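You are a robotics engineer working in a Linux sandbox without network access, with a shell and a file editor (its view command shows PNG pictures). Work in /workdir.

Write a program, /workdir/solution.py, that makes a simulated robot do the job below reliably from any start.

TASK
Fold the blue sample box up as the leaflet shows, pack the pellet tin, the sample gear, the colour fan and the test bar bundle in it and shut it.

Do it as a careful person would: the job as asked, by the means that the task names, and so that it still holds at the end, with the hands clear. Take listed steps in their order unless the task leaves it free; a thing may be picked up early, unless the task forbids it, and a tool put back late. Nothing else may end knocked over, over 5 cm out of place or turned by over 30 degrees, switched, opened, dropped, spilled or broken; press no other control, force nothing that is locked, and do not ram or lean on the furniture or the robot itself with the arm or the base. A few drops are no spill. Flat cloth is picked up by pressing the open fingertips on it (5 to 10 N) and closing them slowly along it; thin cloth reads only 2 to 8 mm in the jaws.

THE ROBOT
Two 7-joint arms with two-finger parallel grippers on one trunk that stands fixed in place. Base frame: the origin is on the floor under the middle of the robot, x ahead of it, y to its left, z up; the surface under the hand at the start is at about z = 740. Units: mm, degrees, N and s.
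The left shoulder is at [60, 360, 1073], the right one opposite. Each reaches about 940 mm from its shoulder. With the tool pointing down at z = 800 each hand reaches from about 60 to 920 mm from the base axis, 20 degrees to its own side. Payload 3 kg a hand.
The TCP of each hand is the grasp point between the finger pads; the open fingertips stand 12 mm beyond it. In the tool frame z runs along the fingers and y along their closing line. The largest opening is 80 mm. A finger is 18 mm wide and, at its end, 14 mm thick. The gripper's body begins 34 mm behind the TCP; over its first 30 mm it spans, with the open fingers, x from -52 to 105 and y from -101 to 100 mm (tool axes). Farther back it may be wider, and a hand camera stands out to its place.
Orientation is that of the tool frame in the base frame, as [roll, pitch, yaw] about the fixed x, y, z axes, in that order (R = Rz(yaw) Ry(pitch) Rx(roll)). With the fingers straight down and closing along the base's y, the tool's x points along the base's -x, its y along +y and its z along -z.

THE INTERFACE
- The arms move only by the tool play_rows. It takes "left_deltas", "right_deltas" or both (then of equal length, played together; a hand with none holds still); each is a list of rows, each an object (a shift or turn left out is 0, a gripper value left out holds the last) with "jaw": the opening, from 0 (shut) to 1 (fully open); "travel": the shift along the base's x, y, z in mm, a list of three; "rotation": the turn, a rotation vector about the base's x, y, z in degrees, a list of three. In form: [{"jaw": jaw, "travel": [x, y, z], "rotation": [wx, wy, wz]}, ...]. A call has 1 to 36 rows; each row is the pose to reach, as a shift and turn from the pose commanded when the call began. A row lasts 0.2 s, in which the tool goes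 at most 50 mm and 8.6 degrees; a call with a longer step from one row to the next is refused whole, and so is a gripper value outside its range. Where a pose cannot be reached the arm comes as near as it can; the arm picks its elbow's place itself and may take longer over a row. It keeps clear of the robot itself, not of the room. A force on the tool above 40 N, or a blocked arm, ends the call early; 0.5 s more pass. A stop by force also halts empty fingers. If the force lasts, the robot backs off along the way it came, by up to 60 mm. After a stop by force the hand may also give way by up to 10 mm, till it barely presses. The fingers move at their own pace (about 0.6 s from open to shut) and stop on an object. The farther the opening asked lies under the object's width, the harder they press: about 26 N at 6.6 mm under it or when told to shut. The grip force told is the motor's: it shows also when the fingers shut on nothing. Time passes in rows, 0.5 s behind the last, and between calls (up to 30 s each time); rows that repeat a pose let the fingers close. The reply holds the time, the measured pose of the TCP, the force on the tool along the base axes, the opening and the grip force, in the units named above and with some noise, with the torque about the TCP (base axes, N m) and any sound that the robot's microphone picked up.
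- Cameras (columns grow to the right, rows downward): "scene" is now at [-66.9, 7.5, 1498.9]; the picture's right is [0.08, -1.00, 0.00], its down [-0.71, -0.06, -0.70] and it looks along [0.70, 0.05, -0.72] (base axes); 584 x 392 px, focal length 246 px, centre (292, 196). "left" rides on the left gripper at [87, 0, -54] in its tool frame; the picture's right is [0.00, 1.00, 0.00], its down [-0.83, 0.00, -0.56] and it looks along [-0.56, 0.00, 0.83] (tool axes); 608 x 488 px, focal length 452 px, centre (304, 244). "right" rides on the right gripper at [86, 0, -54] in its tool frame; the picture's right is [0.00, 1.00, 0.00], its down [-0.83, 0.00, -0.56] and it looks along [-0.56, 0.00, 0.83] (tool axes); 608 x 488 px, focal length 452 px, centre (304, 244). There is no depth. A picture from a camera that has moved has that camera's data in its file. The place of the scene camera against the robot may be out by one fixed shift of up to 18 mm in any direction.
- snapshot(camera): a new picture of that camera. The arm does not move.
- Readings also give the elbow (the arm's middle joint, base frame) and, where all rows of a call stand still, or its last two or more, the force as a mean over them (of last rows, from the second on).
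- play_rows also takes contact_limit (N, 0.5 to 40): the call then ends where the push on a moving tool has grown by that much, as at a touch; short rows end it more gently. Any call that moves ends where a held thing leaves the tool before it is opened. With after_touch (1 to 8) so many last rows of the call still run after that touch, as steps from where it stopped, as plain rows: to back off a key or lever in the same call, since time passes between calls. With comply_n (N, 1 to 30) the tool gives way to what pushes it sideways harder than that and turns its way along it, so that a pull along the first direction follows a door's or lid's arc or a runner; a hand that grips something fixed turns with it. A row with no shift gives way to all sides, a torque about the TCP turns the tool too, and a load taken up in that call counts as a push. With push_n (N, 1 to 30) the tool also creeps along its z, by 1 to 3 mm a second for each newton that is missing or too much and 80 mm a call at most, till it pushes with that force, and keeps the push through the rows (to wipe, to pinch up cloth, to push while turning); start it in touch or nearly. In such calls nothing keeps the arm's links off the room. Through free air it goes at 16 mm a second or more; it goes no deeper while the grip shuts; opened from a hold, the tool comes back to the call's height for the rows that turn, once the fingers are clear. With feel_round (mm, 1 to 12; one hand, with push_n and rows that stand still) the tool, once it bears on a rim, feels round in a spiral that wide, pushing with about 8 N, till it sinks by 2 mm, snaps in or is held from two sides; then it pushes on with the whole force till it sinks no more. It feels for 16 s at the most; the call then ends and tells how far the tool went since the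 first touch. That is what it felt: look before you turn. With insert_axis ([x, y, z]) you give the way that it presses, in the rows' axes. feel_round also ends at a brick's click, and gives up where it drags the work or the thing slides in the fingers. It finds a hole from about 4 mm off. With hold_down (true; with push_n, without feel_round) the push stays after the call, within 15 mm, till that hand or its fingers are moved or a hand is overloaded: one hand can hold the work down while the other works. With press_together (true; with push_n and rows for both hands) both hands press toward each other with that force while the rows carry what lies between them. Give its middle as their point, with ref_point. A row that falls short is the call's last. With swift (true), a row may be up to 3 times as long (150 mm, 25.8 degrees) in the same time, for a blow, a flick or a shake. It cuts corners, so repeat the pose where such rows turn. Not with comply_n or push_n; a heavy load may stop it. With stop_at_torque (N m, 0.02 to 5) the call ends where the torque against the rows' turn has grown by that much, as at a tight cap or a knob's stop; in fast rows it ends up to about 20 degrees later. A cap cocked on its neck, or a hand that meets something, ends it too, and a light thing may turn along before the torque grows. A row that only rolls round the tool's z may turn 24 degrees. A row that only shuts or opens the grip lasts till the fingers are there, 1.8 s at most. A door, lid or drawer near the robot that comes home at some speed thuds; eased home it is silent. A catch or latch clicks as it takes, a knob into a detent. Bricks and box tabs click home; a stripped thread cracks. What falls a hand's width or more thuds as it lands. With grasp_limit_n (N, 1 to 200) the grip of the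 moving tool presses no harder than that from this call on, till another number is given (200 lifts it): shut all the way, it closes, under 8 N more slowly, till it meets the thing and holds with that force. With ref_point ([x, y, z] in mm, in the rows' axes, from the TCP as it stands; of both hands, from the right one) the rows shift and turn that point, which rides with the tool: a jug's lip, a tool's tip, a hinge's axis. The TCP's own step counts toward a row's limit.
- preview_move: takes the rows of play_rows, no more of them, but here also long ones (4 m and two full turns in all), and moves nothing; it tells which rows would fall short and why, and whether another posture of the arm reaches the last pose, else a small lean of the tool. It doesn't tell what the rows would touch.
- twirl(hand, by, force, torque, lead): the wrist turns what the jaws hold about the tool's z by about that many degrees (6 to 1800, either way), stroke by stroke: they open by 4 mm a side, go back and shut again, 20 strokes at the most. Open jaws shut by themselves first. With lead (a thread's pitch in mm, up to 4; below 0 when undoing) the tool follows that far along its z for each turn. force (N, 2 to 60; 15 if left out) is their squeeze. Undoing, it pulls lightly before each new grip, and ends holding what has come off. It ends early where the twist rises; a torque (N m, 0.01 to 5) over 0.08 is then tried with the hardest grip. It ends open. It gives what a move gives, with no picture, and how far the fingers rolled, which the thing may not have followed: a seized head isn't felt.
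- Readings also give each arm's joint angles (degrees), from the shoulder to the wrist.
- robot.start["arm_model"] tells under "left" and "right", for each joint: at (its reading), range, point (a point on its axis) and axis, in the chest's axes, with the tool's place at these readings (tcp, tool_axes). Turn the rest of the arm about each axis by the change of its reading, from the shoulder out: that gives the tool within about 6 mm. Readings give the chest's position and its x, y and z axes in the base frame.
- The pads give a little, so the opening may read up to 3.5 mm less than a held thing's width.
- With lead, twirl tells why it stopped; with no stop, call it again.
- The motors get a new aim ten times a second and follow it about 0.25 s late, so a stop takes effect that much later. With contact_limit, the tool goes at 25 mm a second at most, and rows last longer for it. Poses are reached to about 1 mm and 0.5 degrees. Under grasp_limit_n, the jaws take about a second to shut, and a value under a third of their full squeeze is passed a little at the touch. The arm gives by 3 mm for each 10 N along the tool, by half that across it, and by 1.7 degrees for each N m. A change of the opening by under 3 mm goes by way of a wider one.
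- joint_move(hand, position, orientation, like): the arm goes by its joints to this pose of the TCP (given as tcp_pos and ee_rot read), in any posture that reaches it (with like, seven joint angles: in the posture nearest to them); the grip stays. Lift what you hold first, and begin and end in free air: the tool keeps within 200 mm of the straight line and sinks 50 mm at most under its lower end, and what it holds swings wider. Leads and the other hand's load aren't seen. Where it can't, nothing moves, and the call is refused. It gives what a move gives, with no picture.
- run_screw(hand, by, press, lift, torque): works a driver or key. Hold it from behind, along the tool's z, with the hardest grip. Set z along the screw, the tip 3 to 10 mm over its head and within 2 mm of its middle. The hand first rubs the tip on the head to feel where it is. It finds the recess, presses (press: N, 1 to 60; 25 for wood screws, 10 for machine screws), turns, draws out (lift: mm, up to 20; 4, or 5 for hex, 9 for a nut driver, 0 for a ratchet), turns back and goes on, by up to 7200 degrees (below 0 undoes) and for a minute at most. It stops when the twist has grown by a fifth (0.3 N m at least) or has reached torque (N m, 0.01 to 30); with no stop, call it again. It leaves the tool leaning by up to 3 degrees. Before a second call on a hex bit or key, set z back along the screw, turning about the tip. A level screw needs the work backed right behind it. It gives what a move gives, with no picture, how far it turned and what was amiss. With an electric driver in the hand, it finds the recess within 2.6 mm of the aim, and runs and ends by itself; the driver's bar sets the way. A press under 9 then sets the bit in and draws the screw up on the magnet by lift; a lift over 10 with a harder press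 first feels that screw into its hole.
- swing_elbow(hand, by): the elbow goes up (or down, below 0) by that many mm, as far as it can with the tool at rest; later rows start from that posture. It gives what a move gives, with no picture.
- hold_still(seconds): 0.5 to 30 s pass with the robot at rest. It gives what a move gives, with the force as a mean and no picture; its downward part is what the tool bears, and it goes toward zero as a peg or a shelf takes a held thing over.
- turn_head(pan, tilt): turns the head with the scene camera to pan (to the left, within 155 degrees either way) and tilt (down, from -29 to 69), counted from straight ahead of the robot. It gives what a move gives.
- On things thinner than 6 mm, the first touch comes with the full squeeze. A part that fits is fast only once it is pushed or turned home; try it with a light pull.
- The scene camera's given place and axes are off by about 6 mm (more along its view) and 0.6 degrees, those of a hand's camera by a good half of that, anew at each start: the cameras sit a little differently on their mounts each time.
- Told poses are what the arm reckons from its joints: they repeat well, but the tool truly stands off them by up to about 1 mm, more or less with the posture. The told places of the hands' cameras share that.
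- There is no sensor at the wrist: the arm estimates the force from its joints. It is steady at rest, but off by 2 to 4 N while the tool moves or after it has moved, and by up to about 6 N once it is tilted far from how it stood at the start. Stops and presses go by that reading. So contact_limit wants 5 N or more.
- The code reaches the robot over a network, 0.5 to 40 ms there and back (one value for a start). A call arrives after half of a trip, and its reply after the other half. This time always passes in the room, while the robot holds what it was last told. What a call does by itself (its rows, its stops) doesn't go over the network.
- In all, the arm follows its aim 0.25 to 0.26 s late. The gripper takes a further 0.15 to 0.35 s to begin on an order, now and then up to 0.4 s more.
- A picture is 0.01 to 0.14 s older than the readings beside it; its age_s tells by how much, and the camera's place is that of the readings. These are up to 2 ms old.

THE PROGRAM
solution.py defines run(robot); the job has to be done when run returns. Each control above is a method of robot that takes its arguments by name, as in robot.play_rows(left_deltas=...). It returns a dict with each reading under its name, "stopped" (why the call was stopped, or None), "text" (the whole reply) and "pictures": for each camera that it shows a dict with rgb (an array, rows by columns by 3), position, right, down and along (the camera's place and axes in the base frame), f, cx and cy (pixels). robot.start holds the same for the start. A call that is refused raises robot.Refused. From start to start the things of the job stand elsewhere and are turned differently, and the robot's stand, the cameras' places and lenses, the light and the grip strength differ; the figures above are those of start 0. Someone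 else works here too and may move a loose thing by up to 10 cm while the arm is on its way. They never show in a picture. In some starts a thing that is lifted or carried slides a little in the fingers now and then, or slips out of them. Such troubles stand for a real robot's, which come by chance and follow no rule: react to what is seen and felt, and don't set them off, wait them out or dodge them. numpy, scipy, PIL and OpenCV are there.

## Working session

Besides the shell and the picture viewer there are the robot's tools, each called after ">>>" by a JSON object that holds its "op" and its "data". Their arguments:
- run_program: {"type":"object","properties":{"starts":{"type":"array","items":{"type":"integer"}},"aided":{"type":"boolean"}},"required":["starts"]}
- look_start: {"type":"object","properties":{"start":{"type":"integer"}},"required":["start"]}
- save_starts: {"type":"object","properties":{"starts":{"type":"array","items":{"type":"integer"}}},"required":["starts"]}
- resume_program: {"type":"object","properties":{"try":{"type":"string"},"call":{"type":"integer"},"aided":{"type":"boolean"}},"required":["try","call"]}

Start 0 reads:
t: 0.0
left_tcp_pos: [556.9, 260.5, 1040.4]
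left_ee_rot: [-180.0, 0.0, -179.9]
left_force: [0.0, 0.0, 0.0]
left_wrist_torque: [0.0, 0.0, 0.0]
left_gripper_width: 79.9
left_gripper_force: 0.1
left_joint angles: [6.9, -5.0, 4.4, 129.2, 0.5, 55.8, 11.1]
left_elbow: [113.2, 347.0, 1395.1]
right_tcp_pos: [608.1, -186.1, 1032.1]
right_ee_rot: [180.0, 0.0, -179.9]
right_force: [0.0, 0.0, 0.0]
right_wrist_torque: [0.0, 0.0, 0.0]
right_gripper_width: 79.9
right_gripper_force: 0.0
right_joint angles: [11.9, 6.8, 5.9, 115.9, -0.8, 57.4, 18.1]
right_elbow: [175.0, -327.1, 1377.0]
chest position: [-0.2, -0.1, 1073.1]
chest axes: [[1.0, 0.0004, 0.0], [-0.0004, 1.0, 0.0], [0.0, 0.0, 1.0]]
head pan, tilt: [4.5, 45.7]
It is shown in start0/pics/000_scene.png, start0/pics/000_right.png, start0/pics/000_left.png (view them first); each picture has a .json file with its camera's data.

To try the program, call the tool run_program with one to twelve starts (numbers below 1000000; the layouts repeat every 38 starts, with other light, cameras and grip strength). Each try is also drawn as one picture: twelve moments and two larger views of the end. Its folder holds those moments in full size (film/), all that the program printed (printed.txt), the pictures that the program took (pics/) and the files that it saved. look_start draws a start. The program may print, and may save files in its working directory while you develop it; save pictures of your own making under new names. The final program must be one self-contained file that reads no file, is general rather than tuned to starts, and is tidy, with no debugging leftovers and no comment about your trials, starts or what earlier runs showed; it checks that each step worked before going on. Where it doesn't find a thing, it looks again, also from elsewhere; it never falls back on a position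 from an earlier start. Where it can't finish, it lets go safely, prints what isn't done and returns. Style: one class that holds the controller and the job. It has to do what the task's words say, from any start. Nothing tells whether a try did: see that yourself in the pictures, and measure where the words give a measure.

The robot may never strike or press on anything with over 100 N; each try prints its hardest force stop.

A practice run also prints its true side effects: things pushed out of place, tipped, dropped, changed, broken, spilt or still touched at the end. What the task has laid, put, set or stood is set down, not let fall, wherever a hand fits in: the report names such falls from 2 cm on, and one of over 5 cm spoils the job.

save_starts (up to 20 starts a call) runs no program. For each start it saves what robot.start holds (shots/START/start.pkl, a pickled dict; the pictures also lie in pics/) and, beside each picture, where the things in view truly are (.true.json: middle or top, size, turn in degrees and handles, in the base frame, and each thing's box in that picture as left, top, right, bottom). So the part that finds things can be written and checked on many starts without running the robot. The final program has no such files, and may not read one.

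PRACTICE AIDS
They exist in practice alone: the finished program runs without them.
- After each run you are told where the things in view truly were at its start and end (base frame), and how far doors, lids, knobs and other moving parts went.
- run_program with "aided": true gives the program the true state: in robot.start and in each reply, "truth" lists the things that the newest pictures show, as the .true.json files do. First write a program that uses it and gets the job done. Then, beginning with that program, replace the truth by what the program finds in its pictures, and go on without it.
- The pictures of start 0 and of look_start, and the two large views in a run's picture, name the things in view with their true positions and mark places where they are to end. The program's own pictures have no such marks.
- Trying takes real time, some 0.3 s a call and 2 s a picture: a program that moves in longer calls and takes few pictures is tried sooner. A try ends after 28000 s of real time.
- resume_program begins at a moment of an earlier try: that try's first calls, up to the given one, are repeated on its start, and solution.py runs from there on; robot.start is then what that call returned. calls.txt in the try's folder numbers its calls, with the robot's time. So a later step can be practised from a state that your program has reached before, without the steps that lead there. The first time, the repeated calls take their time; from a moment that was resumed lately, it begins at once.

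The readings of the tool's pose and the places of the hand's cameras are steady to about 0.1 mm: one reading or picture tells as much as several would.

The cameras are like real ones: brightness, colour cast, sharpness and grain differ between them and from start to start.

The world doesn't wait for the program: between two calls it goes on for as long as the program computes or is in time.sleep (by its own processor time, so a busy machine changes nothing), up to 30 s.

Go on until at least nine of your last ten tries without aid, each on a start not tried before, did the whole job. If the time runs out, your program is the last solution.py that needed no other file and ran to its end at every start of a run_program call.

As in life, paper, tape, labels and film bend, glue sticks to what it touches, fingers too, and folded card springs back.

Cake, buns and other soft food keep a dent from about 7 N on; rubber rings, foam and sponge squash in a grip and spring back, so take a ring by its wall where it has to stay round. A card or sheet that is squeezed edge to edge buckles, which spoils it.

```bash
cd /workdir; ls -laR . | head -50; cat start0/pics/*.json; nproc; free -g; python3 -c "import cv2, scipy, numpy; print(cv2.__version__, scipy.__version__, numpy.__version__)"
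```

```text
.:
total 16
drwxr-xr-x  4 agent agent 4096 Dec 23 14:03 .
drwxr-xr-x 22 root  root  4096 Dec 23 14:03 ..
drwxr-xr-x  2 agent agent 4096 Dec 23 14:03 pics
drwxr-xr-x  3 agent agent 4096 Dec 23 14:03 start0

./pics:
total 8
drwxr-xr-x 2 agent agent 4096 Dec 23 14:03 .
drwxr-xr-x 4 agent agent 4096 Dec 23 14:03 ..

./start0:
total 12
drwxr-xr-x 3 agent agent 4096 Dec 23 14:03 .
drwxr-xr-x 4 agent agent 4096 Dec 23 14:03 ..
drwxr-xr-x 2 agent agent 4096 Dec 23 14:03 pics

./start0/pics:
total 1188
drwxr-xr-x 2 agent agent   4096 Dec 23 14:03 .
drwxr-xr-x 3 agent agent   4096 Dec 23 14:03 ..
-rw-r--r-- 1 agent agent    193 Jan  1  1970 000_left.json
-rw-r--r-- 1 agent agent 424127 Jan  1  1970 000_left.png
-rw-r--r-- 1 agent agent    192 Jan  1  1970 000_right.json
-rw-r--r-- 1 agent agent 406373 Jan  1  1970 000_right.png
-rw-r--r-- 1 agent agent    193 Jan  1  1970 000_scene.json
-rw-r--r-- 1 agent agent 360054 Jan  1  1970 000_scene.png
{"position": [470.8, 261.0, 1094.4], "right": [-0.0011, 1.0, 0.0008], "down": [0.8268, 0.0004, 0.5625], "along": [0.5625, 0.0013, -0.8269], "f": 451.7, "cx": 304.0, "cy": 244.0, "age_s": 0.096}{"position": [522.3, -186.5, 1085.8], "right": [-0.0008, 1.0, 0.0008], "down": [0.8272, 0.0002, 0.562], "along": [0.562, 0.0011, -0.8272], "f": 451.7, "cx": 304.0, "cy": 244.0, "age_s": 0.105}{"position": [-66.9, 7.5, 1498.9], "right": [0.0781, -0.9969, 0.0], "down": [-0.7138, -0.0559, -0.6981], "along": [0.6959, 0.0545, -0.716], "f": 246.4, "cx": 292.0, "cy": 196.0, "age_s": 0.102}2
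               total        used        free      shared  buff/cache   available
Mem:               3           0           3           0           0           3
Swap:              0           0           0
4.12.0 1.16.1 2.3.5
```

View /workdir/start0/pics/000_scene.png

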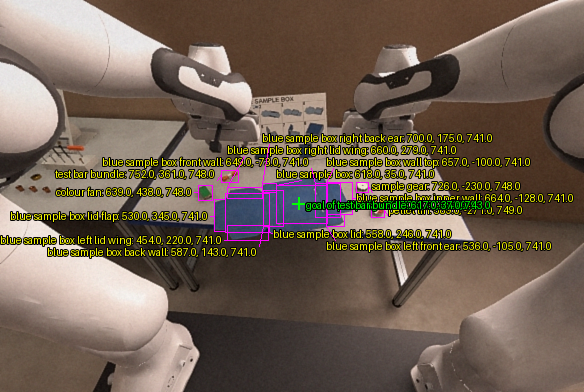

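View /workdir/start0/pics/000_right.png

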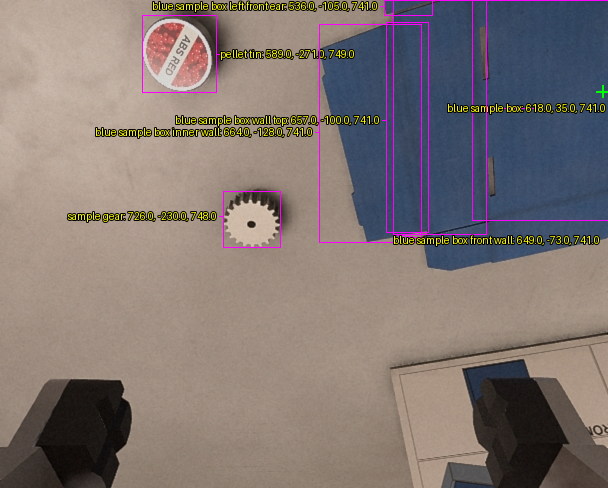

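View /workdir/start0/pics/000_left.png

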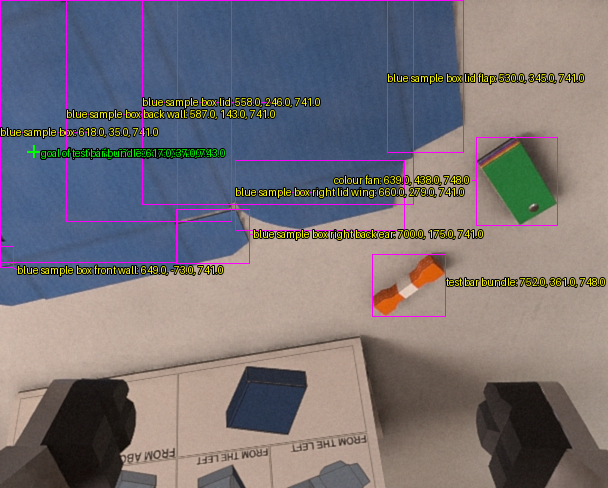

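>>> {"op": "save_starts", "data": {"starts": [0,1,2,3,4,5,6,7,8,9,10,11,12,13,14,15,16,17,18,19]}}

```text
shots/0: start.pkl, pics/000_scene.true.json, pics/000_right.true.json, pics/000_left.true.json
shots/1: start.pkl, pics/000_scene.true.json, pics/000_right.true.json, pics/000_left.true.json
shots/2: start.pkl, pics/000_scene.true.json, pics/000_right.true.json, pics/000_left.true.json
shots/3: start.pkl, pics/000_scene.true.json, pics/000_right.true.json, pics/000_left.true.json
shots/4: start.pkl, pics/000_scene.true.json, pics/000_right.true.json, pics/000_left.true.json
shots/5: start.pkl, pics/000_scene.true.json, pics/000_right.true.json, pics/000_left.true.json
shots/6: start.pkl, pics/000_scene.true.json, pics/000_right.true.json, pics/000_left.true.json
shots/7: start.pkl, pics/000_scene.true.json, pics/000_right.true.json, pics/000_left.true.json
shots/8: start.pkl, pics/000_scene.true.json, pics/000_right.true.json, pics/000_left.true.json
shots/9: start.pkl, pics/000_scene.true.json, pics/000_right.true.json, pics/000_left.true.json
shots/10: start.pkl, pics/000_scene.true.json, pics/000_right.true.json, pics/000_left.true.json
shots/11: start.pkl, pics/000_scene.true.json, pics/000_right.true.json, pics/000_left.true.json
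shots/12: start.pkl, pics/000_scene.true.json, pics/000_right.true.json, pics/000_left.true.json
shots/13: start.pkl, pics/000_scene.true.json, pics/000_right.true.json, pics/000_left.true.json
shots/14: start.pkl, pics/000_scene.true.json, pics/000_right.true.json, pics/000_left.true.json
shots/15: start.pkl, pics/000_scene.true.json, pics/000_right.true.json, pics/000_left.true.json
shots/16: start.pkl, pics/000_scene.true.json, pics/000_right.true.json, pics/000_left.true.json
shots/17: start.pkl, pics/000_scene.true.json, pics/000_right.true.json, pics/000_left.true.json
shots/18: start.pkl, pics/000_scene.true.json, pics/000_right.true.json, pics/000_left.true.json
shots/19: start.pkl, pics/000_scene.true.json, pics/000_right.true.json, pics/000_left.true.json
```

```bash
cd /workdir; ls -R shots/0; cat shots/0/pics/*scene*.true.json
```

```text
shots/0:
pics
start.pkl

shots/0/pics:
000_left.json
000_left.png
000_left.true.json
000_right.json
000_right.png
000_right.true.json
000_scene.json
000_scene.png
000_scene.true.json
{"time_s": 0.0, "things": [{"name": "blue sample box", "centre": [618.0, 35.0, 741.0], "size": [183.0, 173.0, 3.0], "yaw": 16.0, "tilt": 0, "foot_top_z": [740.0, 743.0], "box": [276, 185, 327, 223]}, {"name": "pellet tin", "centre": [589.0, -271.0, 749.0], "size": [48.0, 48.0, 19.0], "yaw": -36.0, "tilt": 0, "foot_top_z": [740.0, 759.0], "box": [371, 205, 384, 217]}, {"name": "blue sample box inside", "top": [617.0, 37.0, 743.0], "size": [156.0, 136.0], "yaw": 16.0}, {"name": "sample gear", "centre": [726.0, -230.0, 748.0], "size": [47.0, 47.0, 16.0], "yaw": 174.0, "tilt": 0, "foot_top_z": [740.0, 756.0], "box": [356, 182, 368, 192]}, {"name": "colour fan", "centre": [639.0, 438.0, 748.0], "size": [70.0, 34.0, 17.0], "yaw": -140.0, "tilt": 0,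 "foot_top_z": [740.0, 757.0], "box": [198, 185, 212, 200]}, {"name": "test bar bundle", "centre": [752.0, 361.0, 748.0], "size": [75.0, 18.0, 16.0], "yaw": -43.0, "tilt": 0, "foot_top_z": [740.0, 756.0], "box": [221, 170, 238, 182]}, {"name": "blue sample box lid", "centre": [558.0, 246.0, 741.0], "moves": "turns", "axis": [0.96, 0.27, 0.0], "pivot": [580.0, 168.0, 741.0], "now": 0.0, "shut_open": [90.0, 0.0], "box": [225, 193, 269, 232]}, {"name": "blue sample box inner wall", "centre": [664.0, -128.0, 741.0], "handles": [[669.0, -144.0, 741.0]], "moves": "turns", "axis": [-0.96, -0.27, 0.0], "pivot": [657.0, -103.0, 741.0], "now": 0.0, "shut_open": [90.0, 0.0], "box": [327, 182, 352, 214]}, {"name": "blue sample box wall top", "centre": [657.0, -100.0, 741.0], "moves": "turns", "axis": [-0.96, -0.27, 0.0], "pivot": [656.0, -97.0, 741.0], "now": -0.0, "shut_open": [90.0, 0.0], "box": [326, 183, 340, 214]}, {"name": "blue sample box left front ear", "centre": [536.0, -105.0, 741.0], "handles": [[552.0, -124.0, 741.0]], "moves": "turns", "axis": [-0.96, -0.27, 0.0], "pivot": [527.0, -77.0, 741.0], "now": -0.0, "shut_open": [90.0, 0.0], "box": [326, 214, 344, 226]}, {"name": "blue sample box lid flap", "centre": [530.0, 345.0, 741.0], "handles": [[526.0, 358.0, 741.0]], "moves": "turns", "axis": [0.96, 0.27, 0.0], "pivot": [536.0, 325.0, 741.0], "now": 0.0, "shut_open": [90.0, 0.0], "box": [214, 199, 225, 231]}, {"name": "blue sample box front wall", "centre": [649.0, -73.0, 741.0], "moves": "turns", "axis": [-0.96, -0.27, 0.0], "pivot": [642.0, -48.0, 741.0], "now": -0.0, "shut_open": [90.0, 0.0], "box": [315, 183, 340, 217]}, {"name": "blue sample box right lid wing", "centre": [660.0, 279.0, 741.0], "handles": [[671.0, 294.0, 741.0]], "moves": "turns", "axis": [0.27, -0.96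, 0.0], "pivot": [642.0, 270.0, 741.0], "now": 0.0, "shut_open": [90.0, 0.0], "box": [227, 187, 262, 198]}, {"name": "blue sample box left lid wing", "centre": [454.0, 220.0, 741.0], "handles": [[436.0, 227.0, 741.0]], "moves": "turns", "axis": [-0.27, 0.96, 0.0], "pivot": [474.0, 223.0, 741.0], "now": 0.0, "shut_open": [90.0, 0.0], "box": [227, 225, 268, 240]}, {"name": "blue sample box back wall", "centre": [587.0, 143.0, 741.0], "moves": "turns", "axis": [0.96, 0.27, 0.0], "pivot": [594.0, 119.0, 741.0], "now": -0.0, "shut_open": [90.0, 0.0], "box": [263, 190, 283, 226]}, {"name": "blue sample box right back ear", "centre": [700.0, 175.0, 741.0], "handles": [[690.0, 195.0, 741.0]], "moves": "turns", "axis": [0.96, 0.27, 0.0], "pivot": [708.0, 148.0, 741.0], "now": 0.0, "shut_open": [90.0, 0.0], "box": [262, 183, 276, 192]}]}
```

```bash
cd /workdir; cat > show_truth.py <<'E'
import json,sys,glob
for s in range(38):
    try: fs=sorted(glob.glob(f'shots/{s}/pics/*.true.json'))
    except: continue
    if not fs: continue
    T={}
    for f in fs:
        for t in json.load(open(f))['things']: T[t['name']]=t
    print(s, end=' ')
    for n,t in T.items():
        if 'moves' not in t: print('|',n[-10:], [int(v) for v in t.get('centre',t.get('top'))[:2]], [int(v) for v in t['size']], int(t['yaw']),end=' ')
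    print()
E
python3 show_truth.py; python3 -c "
import pickle
d=pickle.load(open('shots/0/start.pkl','rb'))
for k,v in d.items():
    if k!='pictures': print(k,v)
print(d['pictures']['scene'].keys())
"
python3 - <<'E'
import json,glob
names=set()
for f in glob.glob('/workdir/shots/*/pics/*.true.json'):
    for t in json.load(open(f))['things']: names.add(t['name'])
print(names)
from PIL import Image
W=Image.new('RGB',(4*480,5*300))
for s in range(20):
    im=Image.open(f'/workdir/shots/{s}/pics/000_scene.png').crop((172,90,412,240)).resize((480,300),Image.LANCZOS)
    W.paste(im,((s%4)*480,(s//4)*300))
W.save('/workdir/pics/all.png')
E
```

```text
0 | sample box [618, 35] [183, 173, 3] 16 | pellet tin [589, -271] [48, 48, 19] -36 | box inside [617, 37] [156, 136] 16 | ample gear [726, -230] [47, 47, 16] 174 | colour fan [639, 438] [70, 34, 17] -140 | bar bundle [752, 361] [75, 18, 16] -43 
1 | sample box [583, -43] [183, 173, 3] -9 | pellet tin [528, -331] [48, 48, 19] 38 | box inside [584, -42] [156, 136] -9 | ample gear [747, -253] [47, 47, 16] -10 | colour fan [467, 320] [70, 34, 17] 173 | bar bundle [750, 389] [75, 18, 16] 115 
2 | sample box [649, -116] [183, 173, 3] 22 | pellet tin [486, -370] [48, 48, 19] 80 | box inside [648, -114] [156, 136] 22 | ample gear [752, -431] [47, 47, 16] 95 | colour fan [627, 332] [70, 34, 17] -12 | bar bundle [489, 279] [75, 18, 16] -143 
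3 | sample box [680, -79] [183, 173, 3] 5 | pellet tin [551, -295] [48, 48, 19] -156 | box inside [680, -77] [156, 136] 5 | ample gear [585, -383] [47, 47, 16] -81 | colour fan [760, 390] [70, 34, 17] -156 | bar bundle [882, 208] [75, 18, 16] -41 
4 | sample box [537, -134] [183, 173, 3] 4 | pellet tin [824, -393] [48, 48, 19] 66 | box inside [537, -133] [156, 136] 4 | ample gear [562, -463] [47, 47, 16] 61 | colour fan [523, 295] [70, 34, 17] -147 | bar bundle [815, 240] [75, 18, 16] -10 
5 | sample box [676, 49] [183, 173, 3] 12 | pellet tin [772, -245] [48, 48, 19] -164 | box inside [675, 51] [156, 136] 12 | ample gear [666, -222] [47, 47, 16] 27 | colour fan [768, 486] [70, 34, 17] 109 | bar bundle [836, 597] [75, 18, 16] 138 
6 | sample box [547, -63] [183, 173, 3] 3 | pellet tin [521, -315] [48, 48, 19] 54 | box inside [547, -61] [156, 136] 3 | ample gear [773, -353] [47, 47, 16] 128 | colour fan [566, 366] [70, 34, 17] -92 | bar bundle [706, 271] [75, 18, 16] -68 
7 | sample box [620, -88] [183, 173, 3] 1 | pellet tin [486, -382] [48, 48, 19] -44 | box inside [620, -86] [156, 136] 1 | ample gear [640, -356] [47, 47, 16] -96 | colour fan [443, 110] [70, 34, 17] 88 | bar bundle [722, 321] [75, 18, 16] 169 
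8 | sample box [711, -86] [183, 173, 3] 26 | pellet tin [655, -440] [48, 48, 19] -33 | box inside [710, -84] [156, 136] 26 | ample gear [520, -112] [47, 47, 16] 172 | colour fan [563, 301] [70, 34, 17] 101 | bar bundle [705, 340] [75, 18, 16] -67 
9 | sample box [683, -86] [183, 173, 3] 24 | pellet tin [716, -361] [48, 48, 19] -139 | box inside [683, -85] [156, 136] 24 | ample gear [566, -323] [47, 47, 16] -53 | colour fan [649, 307] [70, 34, 17] 152 | bar bundle [795, 356] [75, 18, 16] -128 
10 | sample box [583, 98] [183, 173, 3] -14 | pellet tin [485, -325] [48, 48, 19] 6 | box inside [583, 100] [156, 136] -14 | ample gear [624, -180] [47, 47, 16] -3 | colour fan [647, 529] [70, 34, 17] 80 | bar bundle [457, 423] [75, 18, 16] 100 
11 | sample box [584, 9] [183, 173, 3] 31 | pellet tin [445, -248] [48, 48, 19] 164 | box inside [583, 10] [156, 136] 31 | ample gear [767, -270] [47, 47, 16] 157 | colour fan [509, 440] [70, 34, 17] -145 | bar bundle [769, 454] [75, 18, 16] -90 
12 | sample box [558, 20] [183, 173, 3] 7 | pellet tin [603, -330] [48, 48, 19] -19 | box inside [558, 22] [156, 136] 7 | ample gear [857, -206] [47, 47, 16] -154 | colour fan [733, 462] [70, 34, 17] 65 | bar bundle [495, 426] [75, 18, 16] -66 
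13 | sample box [609, 19] [183, 173, 3] 31 | pellet tin [525, -381] [48, 48, 19] -41 | box inside [608, 20] [156, 136] 31 | ample gear [740, -362] [47, 47, 16] 49 | colour fan [589, 464] [70, 34, 17] -166 | bar bundle [612, 362] [75, 18, 16] -153 
14 | sample box [561, 29] [183, 173, 3] 16 | pellet tin [517, -250] [48, 48, 19] -165 | box inside [561, 31] [156, 136] 16 | ample gear [679, -344] [47, 47, 16] 34 | colour fan [806, 263] [70, 34, 17] 31 | bar bundle [708, 330] [75, 18, 16] 22 
15 | sample box [615, 31] [183, 173, 3] 10 | pellet tin [620, -359] [48, 48, 19] -129 | box inside [615, 33] [156, 136] 10 | ample gear [423, -176] [47, 47, 16] 40 | colour fan [458, 485] [70, 34, 17] 161 | bar bundle [678, 521] [75, 18, 16] 92 
16 | sample box [503, 162] [183, 173, 3] -6 | pellet tin [439, -263] [48, 48, 19] -120 | box inside [503, 164] [156, 136] -6 | ample gear [527, -122] [47, 47, 16] -50 | colour fan [692, 517] [70, 34, 17] 134 | bar bundle [574, 603] [75, 18, 16] -99 | leaflet [823, 201] [420, 193, 265] -90 
17 | sample box [689, 29] [183, 173, 3] -13 | pellet tin [516, -339] [48, 48, 19] -31 | box inside [689, 31] [156, 136] -13 | ample gear [594, -274] [47, 47, 16] 9 | colour fan [512, 365] [70, 34, 17] -27 | bar bundle [658, 430] [75, 18, 16] -164 
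18 | sample box [701, 100] [183, 173, 3] 13 | pellet tin [540, -201] [48, 48, 19] 74 | box inside [701, 102] [156, 136] 13 | ample gear [705, -178] [47, 47, 16] -145 | colour fan [824, 447] [70, 34, 17] -68 | bar bundle [634, 512] [75, 18, 16] 49 
19 | sample box [498, -16] [183, 173, 3] 29 | pellet tin [466, -301] [48, 48, 19] 75 | box inside [497, -14] [156, 136] 29 | ample gear [525, -431] [47, 47, 16] 174 | colour fan [499, 355] [70, 34, 17] -42 | bar bundle [637, 305] [75, 18, 16] 119 
stopped None
text t: 0.0
left_tcp_pos: [556.9, 260.5, 1040.4]
left_ee_rot: [-180.0, 0.0, -179.9]
left_force: [0.0, 0.0, 0.0]
left_wrist_torque: [0.0, 0.0, 0.0]
left_gripper_width: 79.9
left_gripper_force: 0.1
left_joint angles: [6.9, -5.0, 4.4, 129.2, 0.5, 55.8, 11.1]
left_elbow: [113.2, 347.0, 1395.1]
right_tcp_pos: [608.1, -186.1, 1032.1]
right_ee_rot: [180.0, 0.0, -179.9]
right_force: [0.0, 0.0, 0.0]
right_wrist_torque: [0.0, 0.0, 0.0]
right_gripper_width: 79.9
right_gripper_force: 0.0
right_joint angles: [11.9, 6.8, 5.9, 115.9, -0.8, 57.4, 18.1]
right_elbow: [175.0, -327.1, 1377.0]
chest position: [-0.2, -0.1, 1073.1]
chest axes: [[1.0, 0.0004, 0.0], [-0.0004, 1.0, 0.0], [0.0, 0.0, 1.0]]
head pan, tilt: [4.5, 45.7]
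t 0.0
left_tcp_pos [556.9, 260.5, 1040.4]
left_ee_rot [-180.0, 0.0, -179.9]
left_force [0.0, 0.0, 0.0]
left_wrist_torque [0.0, 0.0, 0.0]
left_gripper_width 79.9
left_gripper_force 0.1
left_joint angles [6.9, -5.0, 4.4, 129.2, 0.5, 55.8, 11.1]
left_elbow [113.2, 347.0, 1395.1]
right_tcp_pos [608.1, -186.1, 1032.1]
right_ee_rot [180.0, 0.0, -179.9]
right_force [0.0, 0.0, 0.0]
right_wrist_torque [0.0, 0.0, 0.0]
right_gripper_width 79.9
right_gripper_force 0.0
right_joint angles [11.9, 6.8, 5.9, 115.9, -0.8, 57.4, 18.1]
right_elbow [175.0, -327.1, 1377.0]
chest position [-0.2, -0.1, 1073.1]
chest axes [[1.0, 0.0004, 0.0], [-0.0004, 1.0, 0.0], [0.0, 0.0, 1.0]]
head pan, tilt [4.5, 45.7]
arm_model {'left': {'at': [6.9, -4.99, 4.39, 129.16, 0.46, 55.82, 11.05], 'range': [[-164.0, 164.0], [-99.0, 99.0], [-164.0, 164.0], [6.0, 174.0], [-164.0, 164.0], [-33.0, 179.0], [-209.0, 119.0]], 'point': [[60.0, 360.0, 0.0], [60.0, 360.0, 0.0], [32.7, 363.3, 314.8], [113.3, 347.2, 322.0], [470.5, 277.0, 174.4], [470.5, 277.0, 174.4], [556.9, 260.2, 67.4]], 'axis': [[0.0, 0.0, -1.0], [0.1201, 0.9928, 0.0], [0.0863, -0.0104, -0.9962], [0.1955, 0.9807, 0.0067], [-0.812, 0.158, 0.5619], [0.1911, 0.9816, 0.0], [0.0, 0.0, 1.0]], 'slides': [False, False, False, False, False, False, False], 'tcp': [556.9, 260.2, -32.6], 'tool_axes': [[-1.0, -0.0006, 0.0], [-0.0006, 1.0, 0.0], [0.0, 0.0, -1.0]]}, 'right': {'at': [11.86, 6.83, 5.9, 115.86, -0.83, 57.37, 18.13], 'range': [[-164.0, 164.0], [-99.0, 99.0], [-164.0, 164.0], [6.0, 174.0], [-164.0, 164.0], [-33.0, 179.0], [-209.0, 119.0]], 'point': [[60.0, -360.0, 0.0], [60.0, -360.0, 0.0], [96.8, -352.3, 313.8], [174.8, -327.2, 304.0], [524.6, -213.7, 166.2], [524.6, -213.7, 166.2], [608.2, -186.3, 59.2]], 'axis': [[0.0, 0.0, 1.0], [-0.2056, 0.9786, 0.0],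 [0.1164, 0.0245, 0.9929], [-0.3043, 0.9525, 0.0122], [0.8, 0.2625, -0.5396], [-0.3118, 0.9502, 0.0], [-0.0004, -0.0002, -1.0]], 'slides': [False, False, False, False, False, False, False], 'tcp': [608.2, -186.3, -40.8], 'tool_axes': [[-1.0, -0.0006, 0.0004], [-0.0006, 1.0, -0.0002], [-0.0004, -0.0002, -1.0]]}}
dict_keys(['position', 'right', 'down', 'along', 'f', 'cx', 'cy', 'age_s', 'rgb'])
{'blue sample box lid', 'blue sample box left lid wing', 'blue sample box back wall', 'blue sample box wall top', 'colour fan', 'blue sample box front wall', 'sample gear', 'blue sample box', 'blue sample box left side', 'blue sample box inner wall', 'blue sample box right front ear', 'pellet tin', 'leaflet', 'blue sample box right lid wing', 'blue sample box lid flap', 'blue sample box inside', 'blue sample box right side', 'blue sample box left back ear', 'blue sample box right back ear', 'test bar bundle', 'blue sample box left front ear'}
```

View /workdir/pics/all.png

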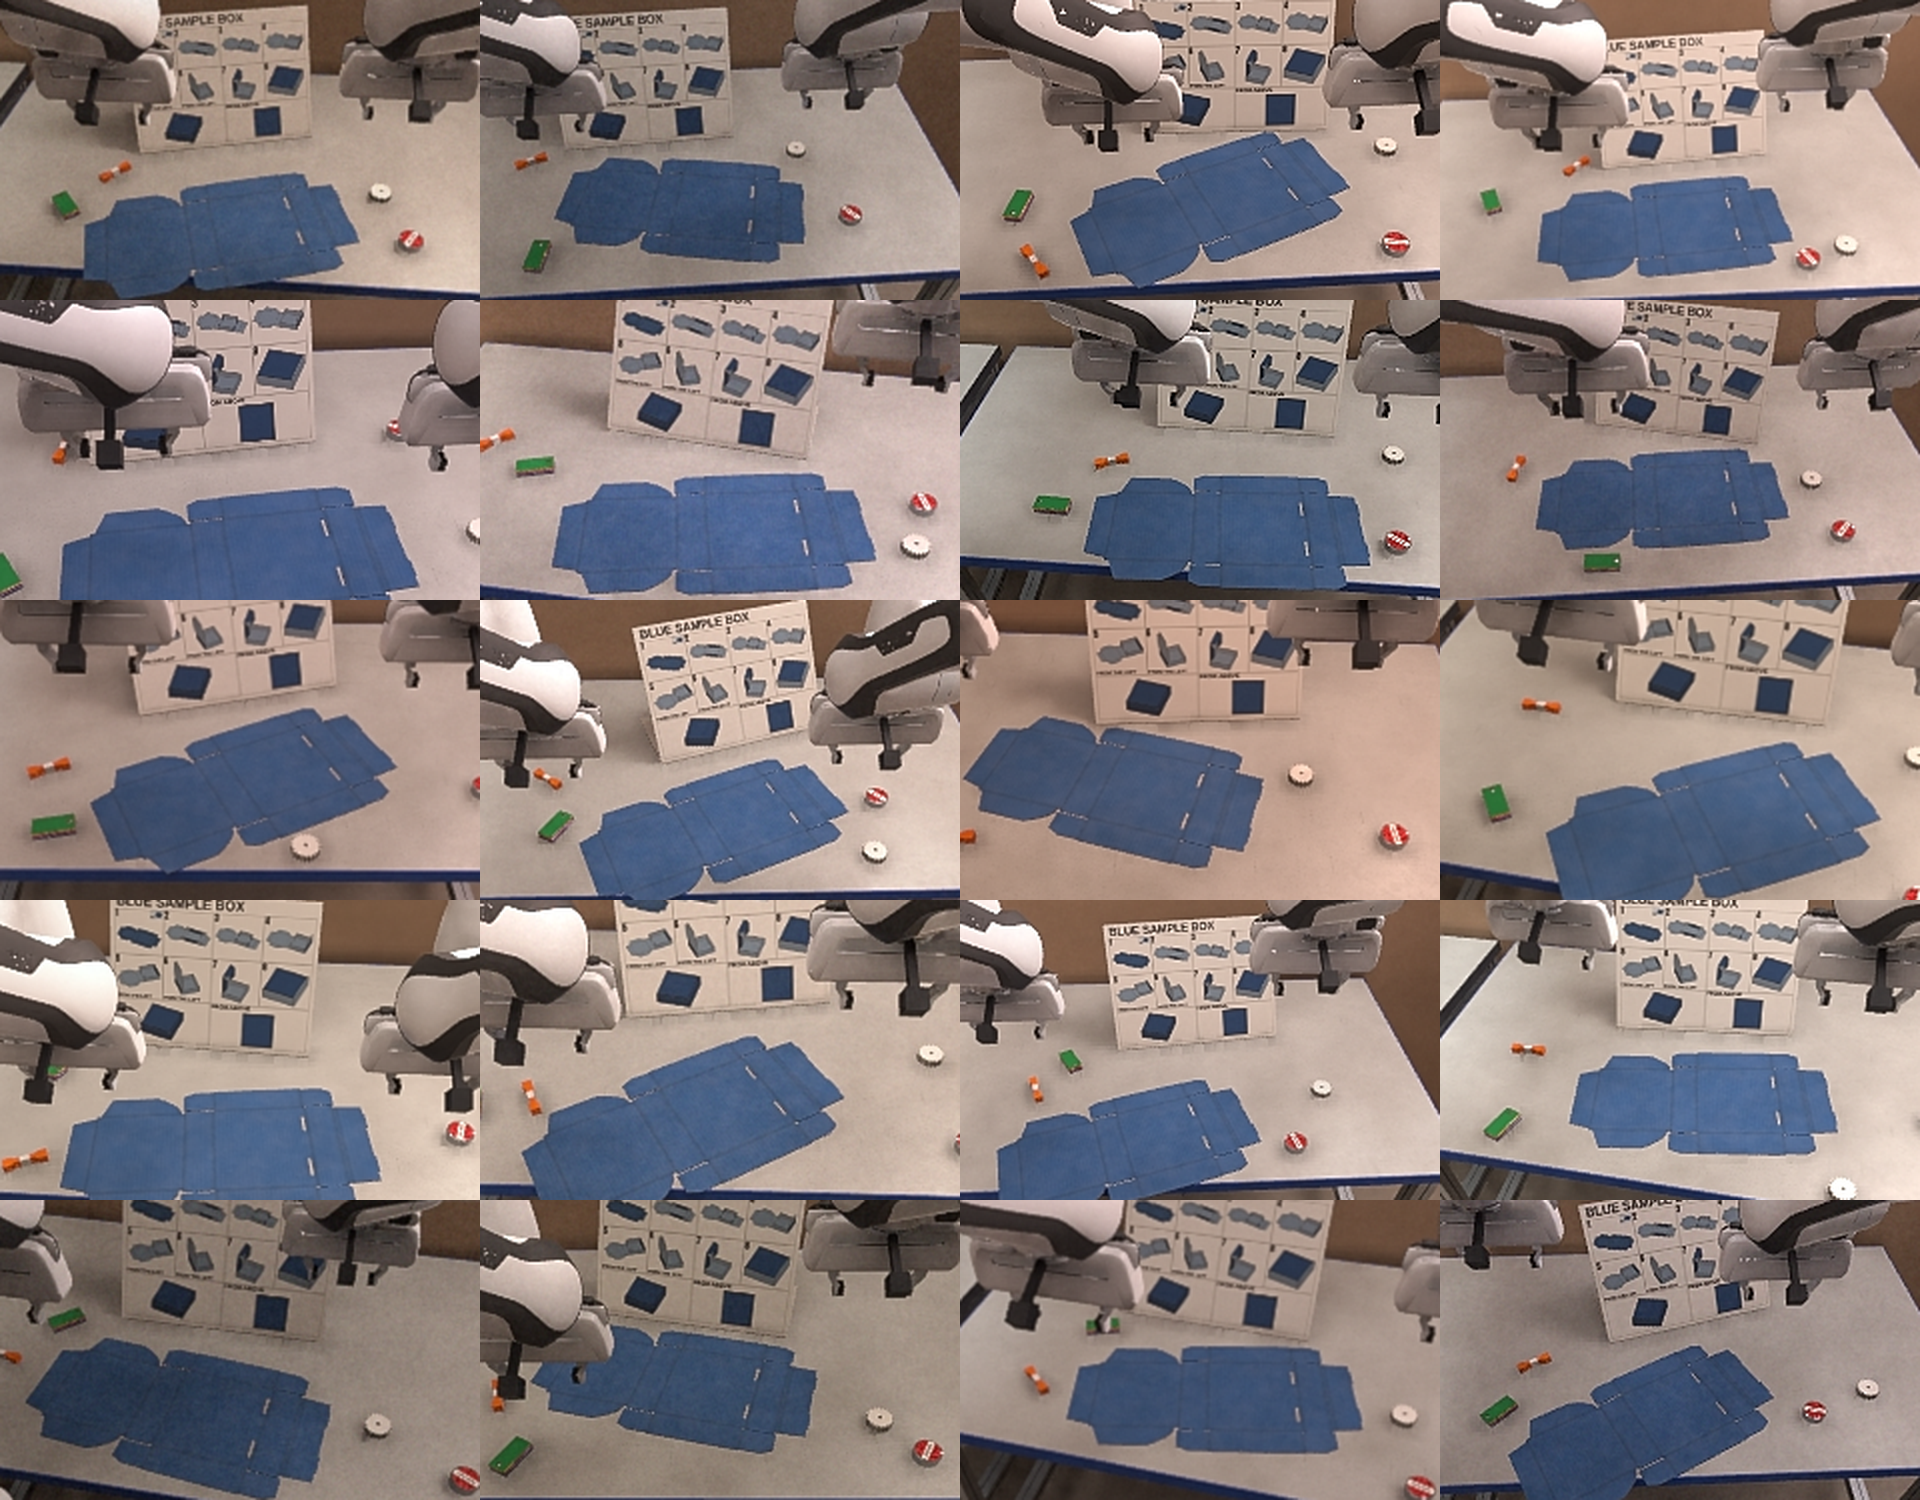

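```bash
cd /workdir; python3 - <<'E'
import json,glob,numpy as np
from collections import defaultdict
acc=defaultdict(lambda: defaultdict(list))
for s in range(20):
    T={}
    for f in sorted(glob.glob(f'shots/{s}/pics/*.true.json')):
        for t in json.load(open(f))['things']: T[t['name']]=t
    b=T['blue sample box']; c=np.array(b['centre'])
    d=np.array(T['blue sample box lid flap']['centre'])-np.array(T['blue sample box inner wall']['centre']) if 'blue sample box lid flap' in T and 'blue sample box inner wall' in T else None
    a=np.radians(b['yaw']) if d is None else np.arctan2(d[1],d[0])-np.pi/2
    R=np.array([[np.cos(a),-np.sin(a),0],[np.sin(a),np.cos(a),0],[0,0,1]])
    for n,t in T.items():
        if 'moves' in t:
            acc[n]['centre'].append(R.T@(t['centre']-c)); acc[n]['pivot'].append(R.T@(t['pivot']-c)); acc[n]['axis'].append(R.T@np.array(t['axis'])); acc[n]['so'].append(t['shut_open']);acc[n]['now'].append(t['now'])
            if 'handles' in t: acc[n]['h'].append(R.T@(t['handles'][0]-c))
        if n=='leaflet': print(s,t)
        if n.endswith('inside'): acc[n]['top'].append(R.T@(t['top']-c))
    print(s,b['foot_top_z'],len(T))
for n,d in sorted(acc.items()):
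    print(n,{k:np.round(np.mean(v,0),1).tolist() for k,v in d.items()},len(list(d.values())[0]))
E
```

```text
0 [740.0, 743.0] 16
1 [740.0, 743.0] 16
2 [740.0, 743.0] 16
3 [740.0, 743.0] 16
4 [740.0, 743.0] 16
5 [740.0, 743.0] 15
6 [740.0, 743.0] 16
7 [740.0, 743.0] 16
8 [740.0, 743.0] 16
9 [740.0, 743.0] 16
10 [740.0, 743.0] 16
11 [740.0, 743.0] 16
12 [740.0, 743.0] 16
13 [740.0, 743.0] 16
14 [740.0, 743.0] 16
15 [740.0, 743.0] 16
16 {'name': 'leaflet', 'centre': [823.0, 201.0, 873.0], 'size': [420.0, 193.0, 265.0], 'yaw': -90.0, 'tilt': 0, 'foot_top_z': [740.0, 1005.0], 'box': [233, 70, 339, 161]}
16 [740.0, 743.0] 16
17 [740.0, 743.0] 16
18 [740.0, 743.0] 16
19 [740.0, 743.0] 16
blue sample box back wall {'centre': [0.0, 112.3, 0.0], 'pivot': [0.0, 86.6, 0.0], 'axis': [1.0, 0.0, 0.0], 'so': [90.0, 0.0], 'now': 0.0} 16
blue sample box front wall {'centre': [-0.1, -112.2, 0.0], 'pivot': [-0.1, -86.5, 0.0], 'axis': [-1.0, 0.0, 0.0], 'so': [90.0, 0.0], 'now': 0.0} 18
blue sample box inner wall {'centre': [-0.0, -169.6, 0.0], 'pivot': [0.0, -144.2, 0.0], 'axis': [-1.0, -0.0, 0.0], 'so': [90.0, 0.0], 'now': 0.0, 'h': [0.0, -186.6, 0.0]} 18
blue sample box inside {'top': [0.0, 1.8, 2.0]} 20
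blue sample box left back ear {'centre': [-116.9, 111.9, 0.0], 'pivot': [-117.8, 83.3, 0.0], 'axis': [1.0, 0.0, 0.0], 'so': [90.0, 0.0], 'now': 0.0, 'h': [-106.7, 133.7, 0.0]} 15
blue sample box left front ear {'centre': [-117.0, -112.4, 0.0], 'pivot': [-117.8, -83.0, 0.0], 'axis': [-1.0, -0.0, 0.0], 'so': [90.0, 0.0], 'now': 0.0, 'h': [-106.8, -135.1, 0.0]} 17
blue sample box left lid wing {'centre': [-106.8, 222.6, 0.0], 'pivot': [-86.8, 219.4, 0.0], 'axis': [-0.0, 1.0, 0.0], 'so': [90.0, 0.0], 'now': 0.0, 'h': [-121.9, 234.5, 0.0]} 17
blue sample box left side {'centre': [-117.3, 0.4, 0.0], 'pivot': [-91.6, 0.2, 0.0], 'axis': [0.0, 1.0, 0.0], 'so': [90.0, 0.0], 'now': 0.0} 10
blue sample box lid {'centre': [0.1, 219.1, 0.0], 'pivot': [0.1, 137.7, 0.0], 'axis': [1.0, 0.0, 0.0], 'so': [90.0, 0.0], 'now': 0.0} 19
blue sample box lid flap {'centre': [0.0, 321.7, 0.0], 'pivot': [0.1, 300.7, 0.0], 'axis': [1.0, 0.0, 0.0], 'so': [90.0, 0.0], 'now': 0.0, 'h': [-0.0, 335.6, 0.0]} 17
blue sample box right back ear {'centre': [116.8, 111.9, 0.0], 'pivot': [117.8, 83.4, 0.0], 'axis': [1.0, -0.0, 0.0], 'so': [90.0, 0.0], 'now': 0.0, 'h': [112.7, 133.7, 0.0]} 8
blue sample box right front ear {'centre': [116.9, -112.6, 0.0], 'pivot': [117.6, -83.4, 0.0], 'axis': [-1.0, 0.0, 0.0], 'so': [90.0, 0.0], 'now': 0.0, 'h': [112.5, -135.4, 0.0]} 6
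blue sample box right lid wing {'centre': [107.0, 222.7, 0.0], 'pivot': [87.1, 219.4, 0.0], 'axis': [-0.0, -1.0, 0.0], 'so': [90.0, 0.0], 'now': 0.0, 'h': [122.0, 234.4, 0.0]} 14
blue sample box right side {'centre': [117.1, 0.3, 0.0], 'pivot': [91.5, 0.3, 0.0], 'axis': [0.0, -1.0, 0.0], 'so': [90.0, 0.0], 'now': 0.0} 5
blue sample box wall top {'centre': [-0.0, -141.0, 0.0], 'pivot': [0.0, -137.4, 0.0], 'axis': [-1.0, -0.0, 0.0], 'so': [90.0, 0.0], 'now': 0.0} 18
```

```bash
cd /workdir; cat > lib0.py <<'E'
import numpy as np, cv2
from scipy.spatial.transform import Rotation as Rot
DOWN=np.diag([-1.,1,-1])
def rx(a): return Rot.from_euler('x',a,degrees=True).as_matrix()
def ry(a): return Rot.from_euler('y',a,degrees=True).as_matrix()
def rz(a): return Rot.from_euler('z',a,degrees=True).as_matrix()
class B:
    def __init__(s,robot):
        s.r=robot; s.last=robot.start
        s.p={h:np.array(s.last[h+'_tcp_pos'],float) for h in('left','right')}
        s.R={h:Rot.from_euler('xyz',s.last[h+'_ee_rot'],degrees=True).as_matrix() for h in('left','right')}
    def go(s,h,p,R=None,jaw=None,v=40,**kw):
        p=np.array(p,float); R=s.R[h] if R is None else R
        d=p-s.p[h]; w=Rot.from_matrix(R@s.R[h].T).as_rotvec(degrees=True)
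        n=int(max(1,np.ceil(np.linalg.norm(d)/v),np.ceil(np.linalg.norm(w)/8)))
        rows=[dict(travel=(d*(i+1)/n).tolist(),rotation=(w*(i+1)/n).tolist()) for i in range(n)]
        if jaw is not None:
            for r in rows:r['jaw']=jaw
        s.last=s.r.play_rows(**{h+'_deltas':rows},**kw)
        s.p[h]=p;s.R[h]=R
        print(s.last['text'], list(s.last.keys()), list(s.last['pictures'].keys()))
E
cat lib0.py > solution.py; cat >> solution.py <<'E'
def run(robot):
    b=B(robot)
    b.go('right',[500,-300,1040])
    for y in (170,50,-60):
      for z in (1050,960):
        b.go('left',[740,y,z],ry(-35)@DOWN)
        r=robot.snapshot(camera='left')
    print(r['text'], r.get('truth'))
    r=robot.snapshot(camera='scene')
    for y in (300,160,30,-100):
        b.go('left',[640-(y-35)*.28+40,y,900],rz(16)@ry(25)@DOWN)
        r=robot.snapshot(camera='left')
    print(r['text'], r.get('truth'))
E
```

```text
(no output)
```

>>> {"op": "run_program", "data": {"starts": [0], "aided": true}}

```text
start 0: the program ran to its end; ended at 19 s after 22 calls; force stops 0; side effects: none; picture: runs/002_start0/film.png
truly, at the start (base frame, mm): blue sample box middle [618.0, 35.0, 741.0], turned 16.0 degrees; pellet tin middle [589.0, -271.0, 749.0], turned -36.0 degrees; blue sample box inside top [617.0, 37.0, 743.0], turned 16.0 degrees; sample gear middle [726.0, -230.0, 748.0], turned 174.0 degrees; colour fan middle [639.0, 438.0, 748.0], turned -140.0 degrees; test bar bundle middle [752.0, 361.0, 748.0], turned -43.0 degrees; blue sample box lid middle [558.0, 246.0, 741.0], turned to 0.0 degrees (shut 90.0, open 0.0); blue sample box inner wall middle [664.0, -128.0, 741.0], turned to 0.0 degrees (shut 90.0, open 0.0); blue sample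 box wall top middle [657.0, -100.0, 741.0], turned to -0.0 degrees (shut 90.0, open 0.0); blue sample box left front ear middle [536.0, -105.0, 741.0], turned to -0.0 degrees (shut 90.0, open 0.0); blue sample box lid flap middle [530.0, 345.0, 741.0], turned to 0.0 degrees (shut 90.0, open 0.0); blue sample box front wall middle [649.0, -73.0, 741.0], turned to -0.0 degrees (shut 90.0, open 0.0); blue sample box right lid wing middle [660.0, 279.0, 741.0], turned to 0.0 degrees (shut 90.0, open 0.0); blue sample box left lid wing middle [454.0, 220.0, 741.0], turned to 0.0 degrees (shut 90.0, open 0.0); blue sample box back wall middle [587.0, 143.0, 741.0], turned to -0.0 degrees (shut 90.0, open 0.0); blue sample box right back ear middle [700.0, 175.0, 741.0], turned to 0.0 degrees (shut 90.0, open 0.0)
truly, at the end (base frame, mm): blue sample box middle [618.0, 35.0, 741.0], turned 16.0 degrees; pellet tin middle [589.0, -271.0, 749.0], turned -36.0 degrees; blue sample box inside top [617.0, 37.0, 743.0], turned 16.0 degrees; sample gear middle [726.0, -230.0, 748.0], turned 174.0 degrees; blue sample box right front ear middle [761.0, -41.0, 741.0], turned to -0.0 degrees (shut 90.0, open 0.0); blue sample box front wall middle [649.0, -73.0, 741.0], turned to -0.0 degrees (shut 90.0, open 0.0); blue sample box wall top middle [657.0, -100.0, 741.0], turned to -0.0 degrees (shut 90.0, open 0.0); blue sample box right side middle [731.0, 67.0, 741.0], turned to 0.0 degrees (shut 90.0, open 0.0); blue sample box inner wall middle [664.0, -128.0, 741.0], turned to 0.0 degrees (shut 90.0, open 0.0); blue sample box left front ear middle [536.0, -105.0, 741.0], turned to -0.0 degrees (shut 90.0, open 0.0); blue sample box left side middle [505.0, 3.0, 741.0], turned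 to 0.0 degrees (shut 90.0, open 0.0); blue sample box right back ear middle [700.0, 175.0, 741.0], turned to 0.0 degrees (shut 90.0, open 0.0); blue sample box back wall middle [587.0, 143.0, 741.0], turned to -0.0 degrees (shut 90.0, open 0.0); blue sample box left back ear middle [475.0, 111.0, 741.0], turned to 0.0 degrees (shut 90.0, open 0.0); leaflet middle [969.0, 139.0, 873.0], turned -76.0 degrees; blue sample box lid middle [558.0, 246.0, 741.0], turned to 0.0 degrees (shut 90.0, open 0.0)
truly, parts that move: blue sample box lid turns from 90 (shut) to 0 (open) degrees: 0 at the start, 0 to 0 on the way, 0 at the end; blue sample box inner wall turns from 90 (shut) to 0 (open) degrees: 0 at the start, 0 to 0 on the way, 0 at the end; blue sample box wall top turns from 90 (shut) to 0 (open) degrees: -0 at the start, -0 to -0 on the way, -0 at the end; blue sample box left front ear turns from 90 (shut) to 0 (open) degrees: -0 at the start, -0 to -0 on the way, -0 at the end; blue sample box lid flap turns from 90 (shut) to 0 (open) degrees: 0 at the start, 0 to 0 on the way, 0 at the end; blue sample box front wall turns from 90 (shut) to 0 (open) degrees: -0 at the start, -0 to -0 on the way, -0 at the end; blue sample box right lid wing turns from 90 (shut) to 0 (open) degrees: 0 at the start, 0 to 0 on the way, 0 at the end; blue sample box left lid wing turns from 90 (shut) to 0 (open) degrees: 0 at the start, 0 to 0 on the way, 0 at the end
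ple gear', 'centre': [726.0, -230.0, 748.0], 'size': [47.0, 47.0, 16.0], 'yaw': 174.0, 'tilt': 0, 'foot_top_z': [740.0, 756.0]}, {'name': 'colour fan', 'centre': [639.0, 438.0, 748.0], 'size': [70.0, 34.0, 17.0], 'yaw': -140.0, 'tilt': 0, 'foot_top_z': [740.0, 757.0]}, {'name': 'blue sample box right front ear', 'centre': [761.0, -41.0, 741.0], 'handles': [[763.0, -64.0, 741.0]], 'moves': 'turns', 'axis': [-0.96, -0.27, 0.0], 'pivot': [754.0, -12.0, 741.0], 'now': -0.0, 'shut_open': [90.0, 0.0]}, {'name': 'blue sample box front wall', 'centre': [649.0, -73.0, 741.0], 'moves': 'turns', 'axis': [-0.96, -0.27, 0.0], 'pivot': [642.0, -48.0, 741.0], 'now': -0.0, 'shut_open': [90.0, 0.0]}, {'name': 'blue sample box wall top', 'centre': [657.0, -100.0, 741.0], 'moves': 'turns', 'axis': [-0.96, -0.27, 0.0], 'pivot': [656.0, -97.0, 741.0], 'now': -0.0, 'shut_open': [90.0, 0.0]}, {'name': 'blue sample box right side', 'centre': [731.0, 67.0, 741.0], 'moves': 'turns', 'axis': [0.27, -0.96, 0.0], 'pivot': [706.0, 60.0, 741.0], 'now': 0.0, 'shut_open': [90.0, 0.0]}, {'name': 'blue sample box inner wall', 'centre': [664.0, -128.0, 741.0], 'handles': [[669.0, -144.0, 741.0]], 'moves': 'turns', 'axis': [-0.96, -0.27, 0.0], 'pivot': [657.0, -103.0, 741.0], 'now': 0.0, 'shut_open': [90.0, 0.0]}, {'name': 'blue sample box left front ear', 'centre': [536.0, -105.0, 741.0], 'handles': [[552.0, -124.0, 741.0]], 'moves': 'turns', 'axis': [-0.96, -0.27, 0.0], 'pivot': [527.0, -77.0, 741.0], 'now': -0.0, 'shut_open': [90.0, 0.0]}, {'name': 'blue sample box left side', 'centre': [505.0, 3.0, 741.0], 'moves': 'turns', 'axis': [-0.27, 0.96, 0.0], 'pivot': [530.0, 10.0, 741.0], 'now': 0.0, 'shut_open': [90.0, 0.0]}, {'name': 'blue sample box right back ear', 'centre': [700.0, 175.0, 741.0], 'handles':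 [[690.0, 195.0, 741.0]], 'moves': 'turns', 'axis': [0.96, 0.27, 0.0], 'pivot': [708.0, 148.0, 741.0], 'now': 0.0, 'shut_open': [90.0, 0.0]}, {'name': 'blue sample box back wall', 'centre': [587.0, 143.0, 741.0], 'moves': 'turns', 'axis': [0.96, 0.27, 0.0], 'pivot': [594.0, 119.0, 741.0], 'now': -0.0, 'shut_open': [90.0, 0.0]}, {'name': 'blue sample box left back ear', 'centre': [475.0, 111.0, 741.0], 'handles': [[479.0, 135.0, 741.0]], 'moves': 'turns', 'axis': [0.96, 0.27, 0.0], 'pivot': [482.0, 83.0, 741.0], 'now': 0.0, 'shut_open': [90.0, 0.0]}, {'name': 'leaflet', 'centre': [969.0, 139.0, 873.0], 'size': [420.0, 193.0, 265.0], 'yaw': -76.0, 'tilt': 0, 'foot_top_z': [740.0, 1005.0]}]
```

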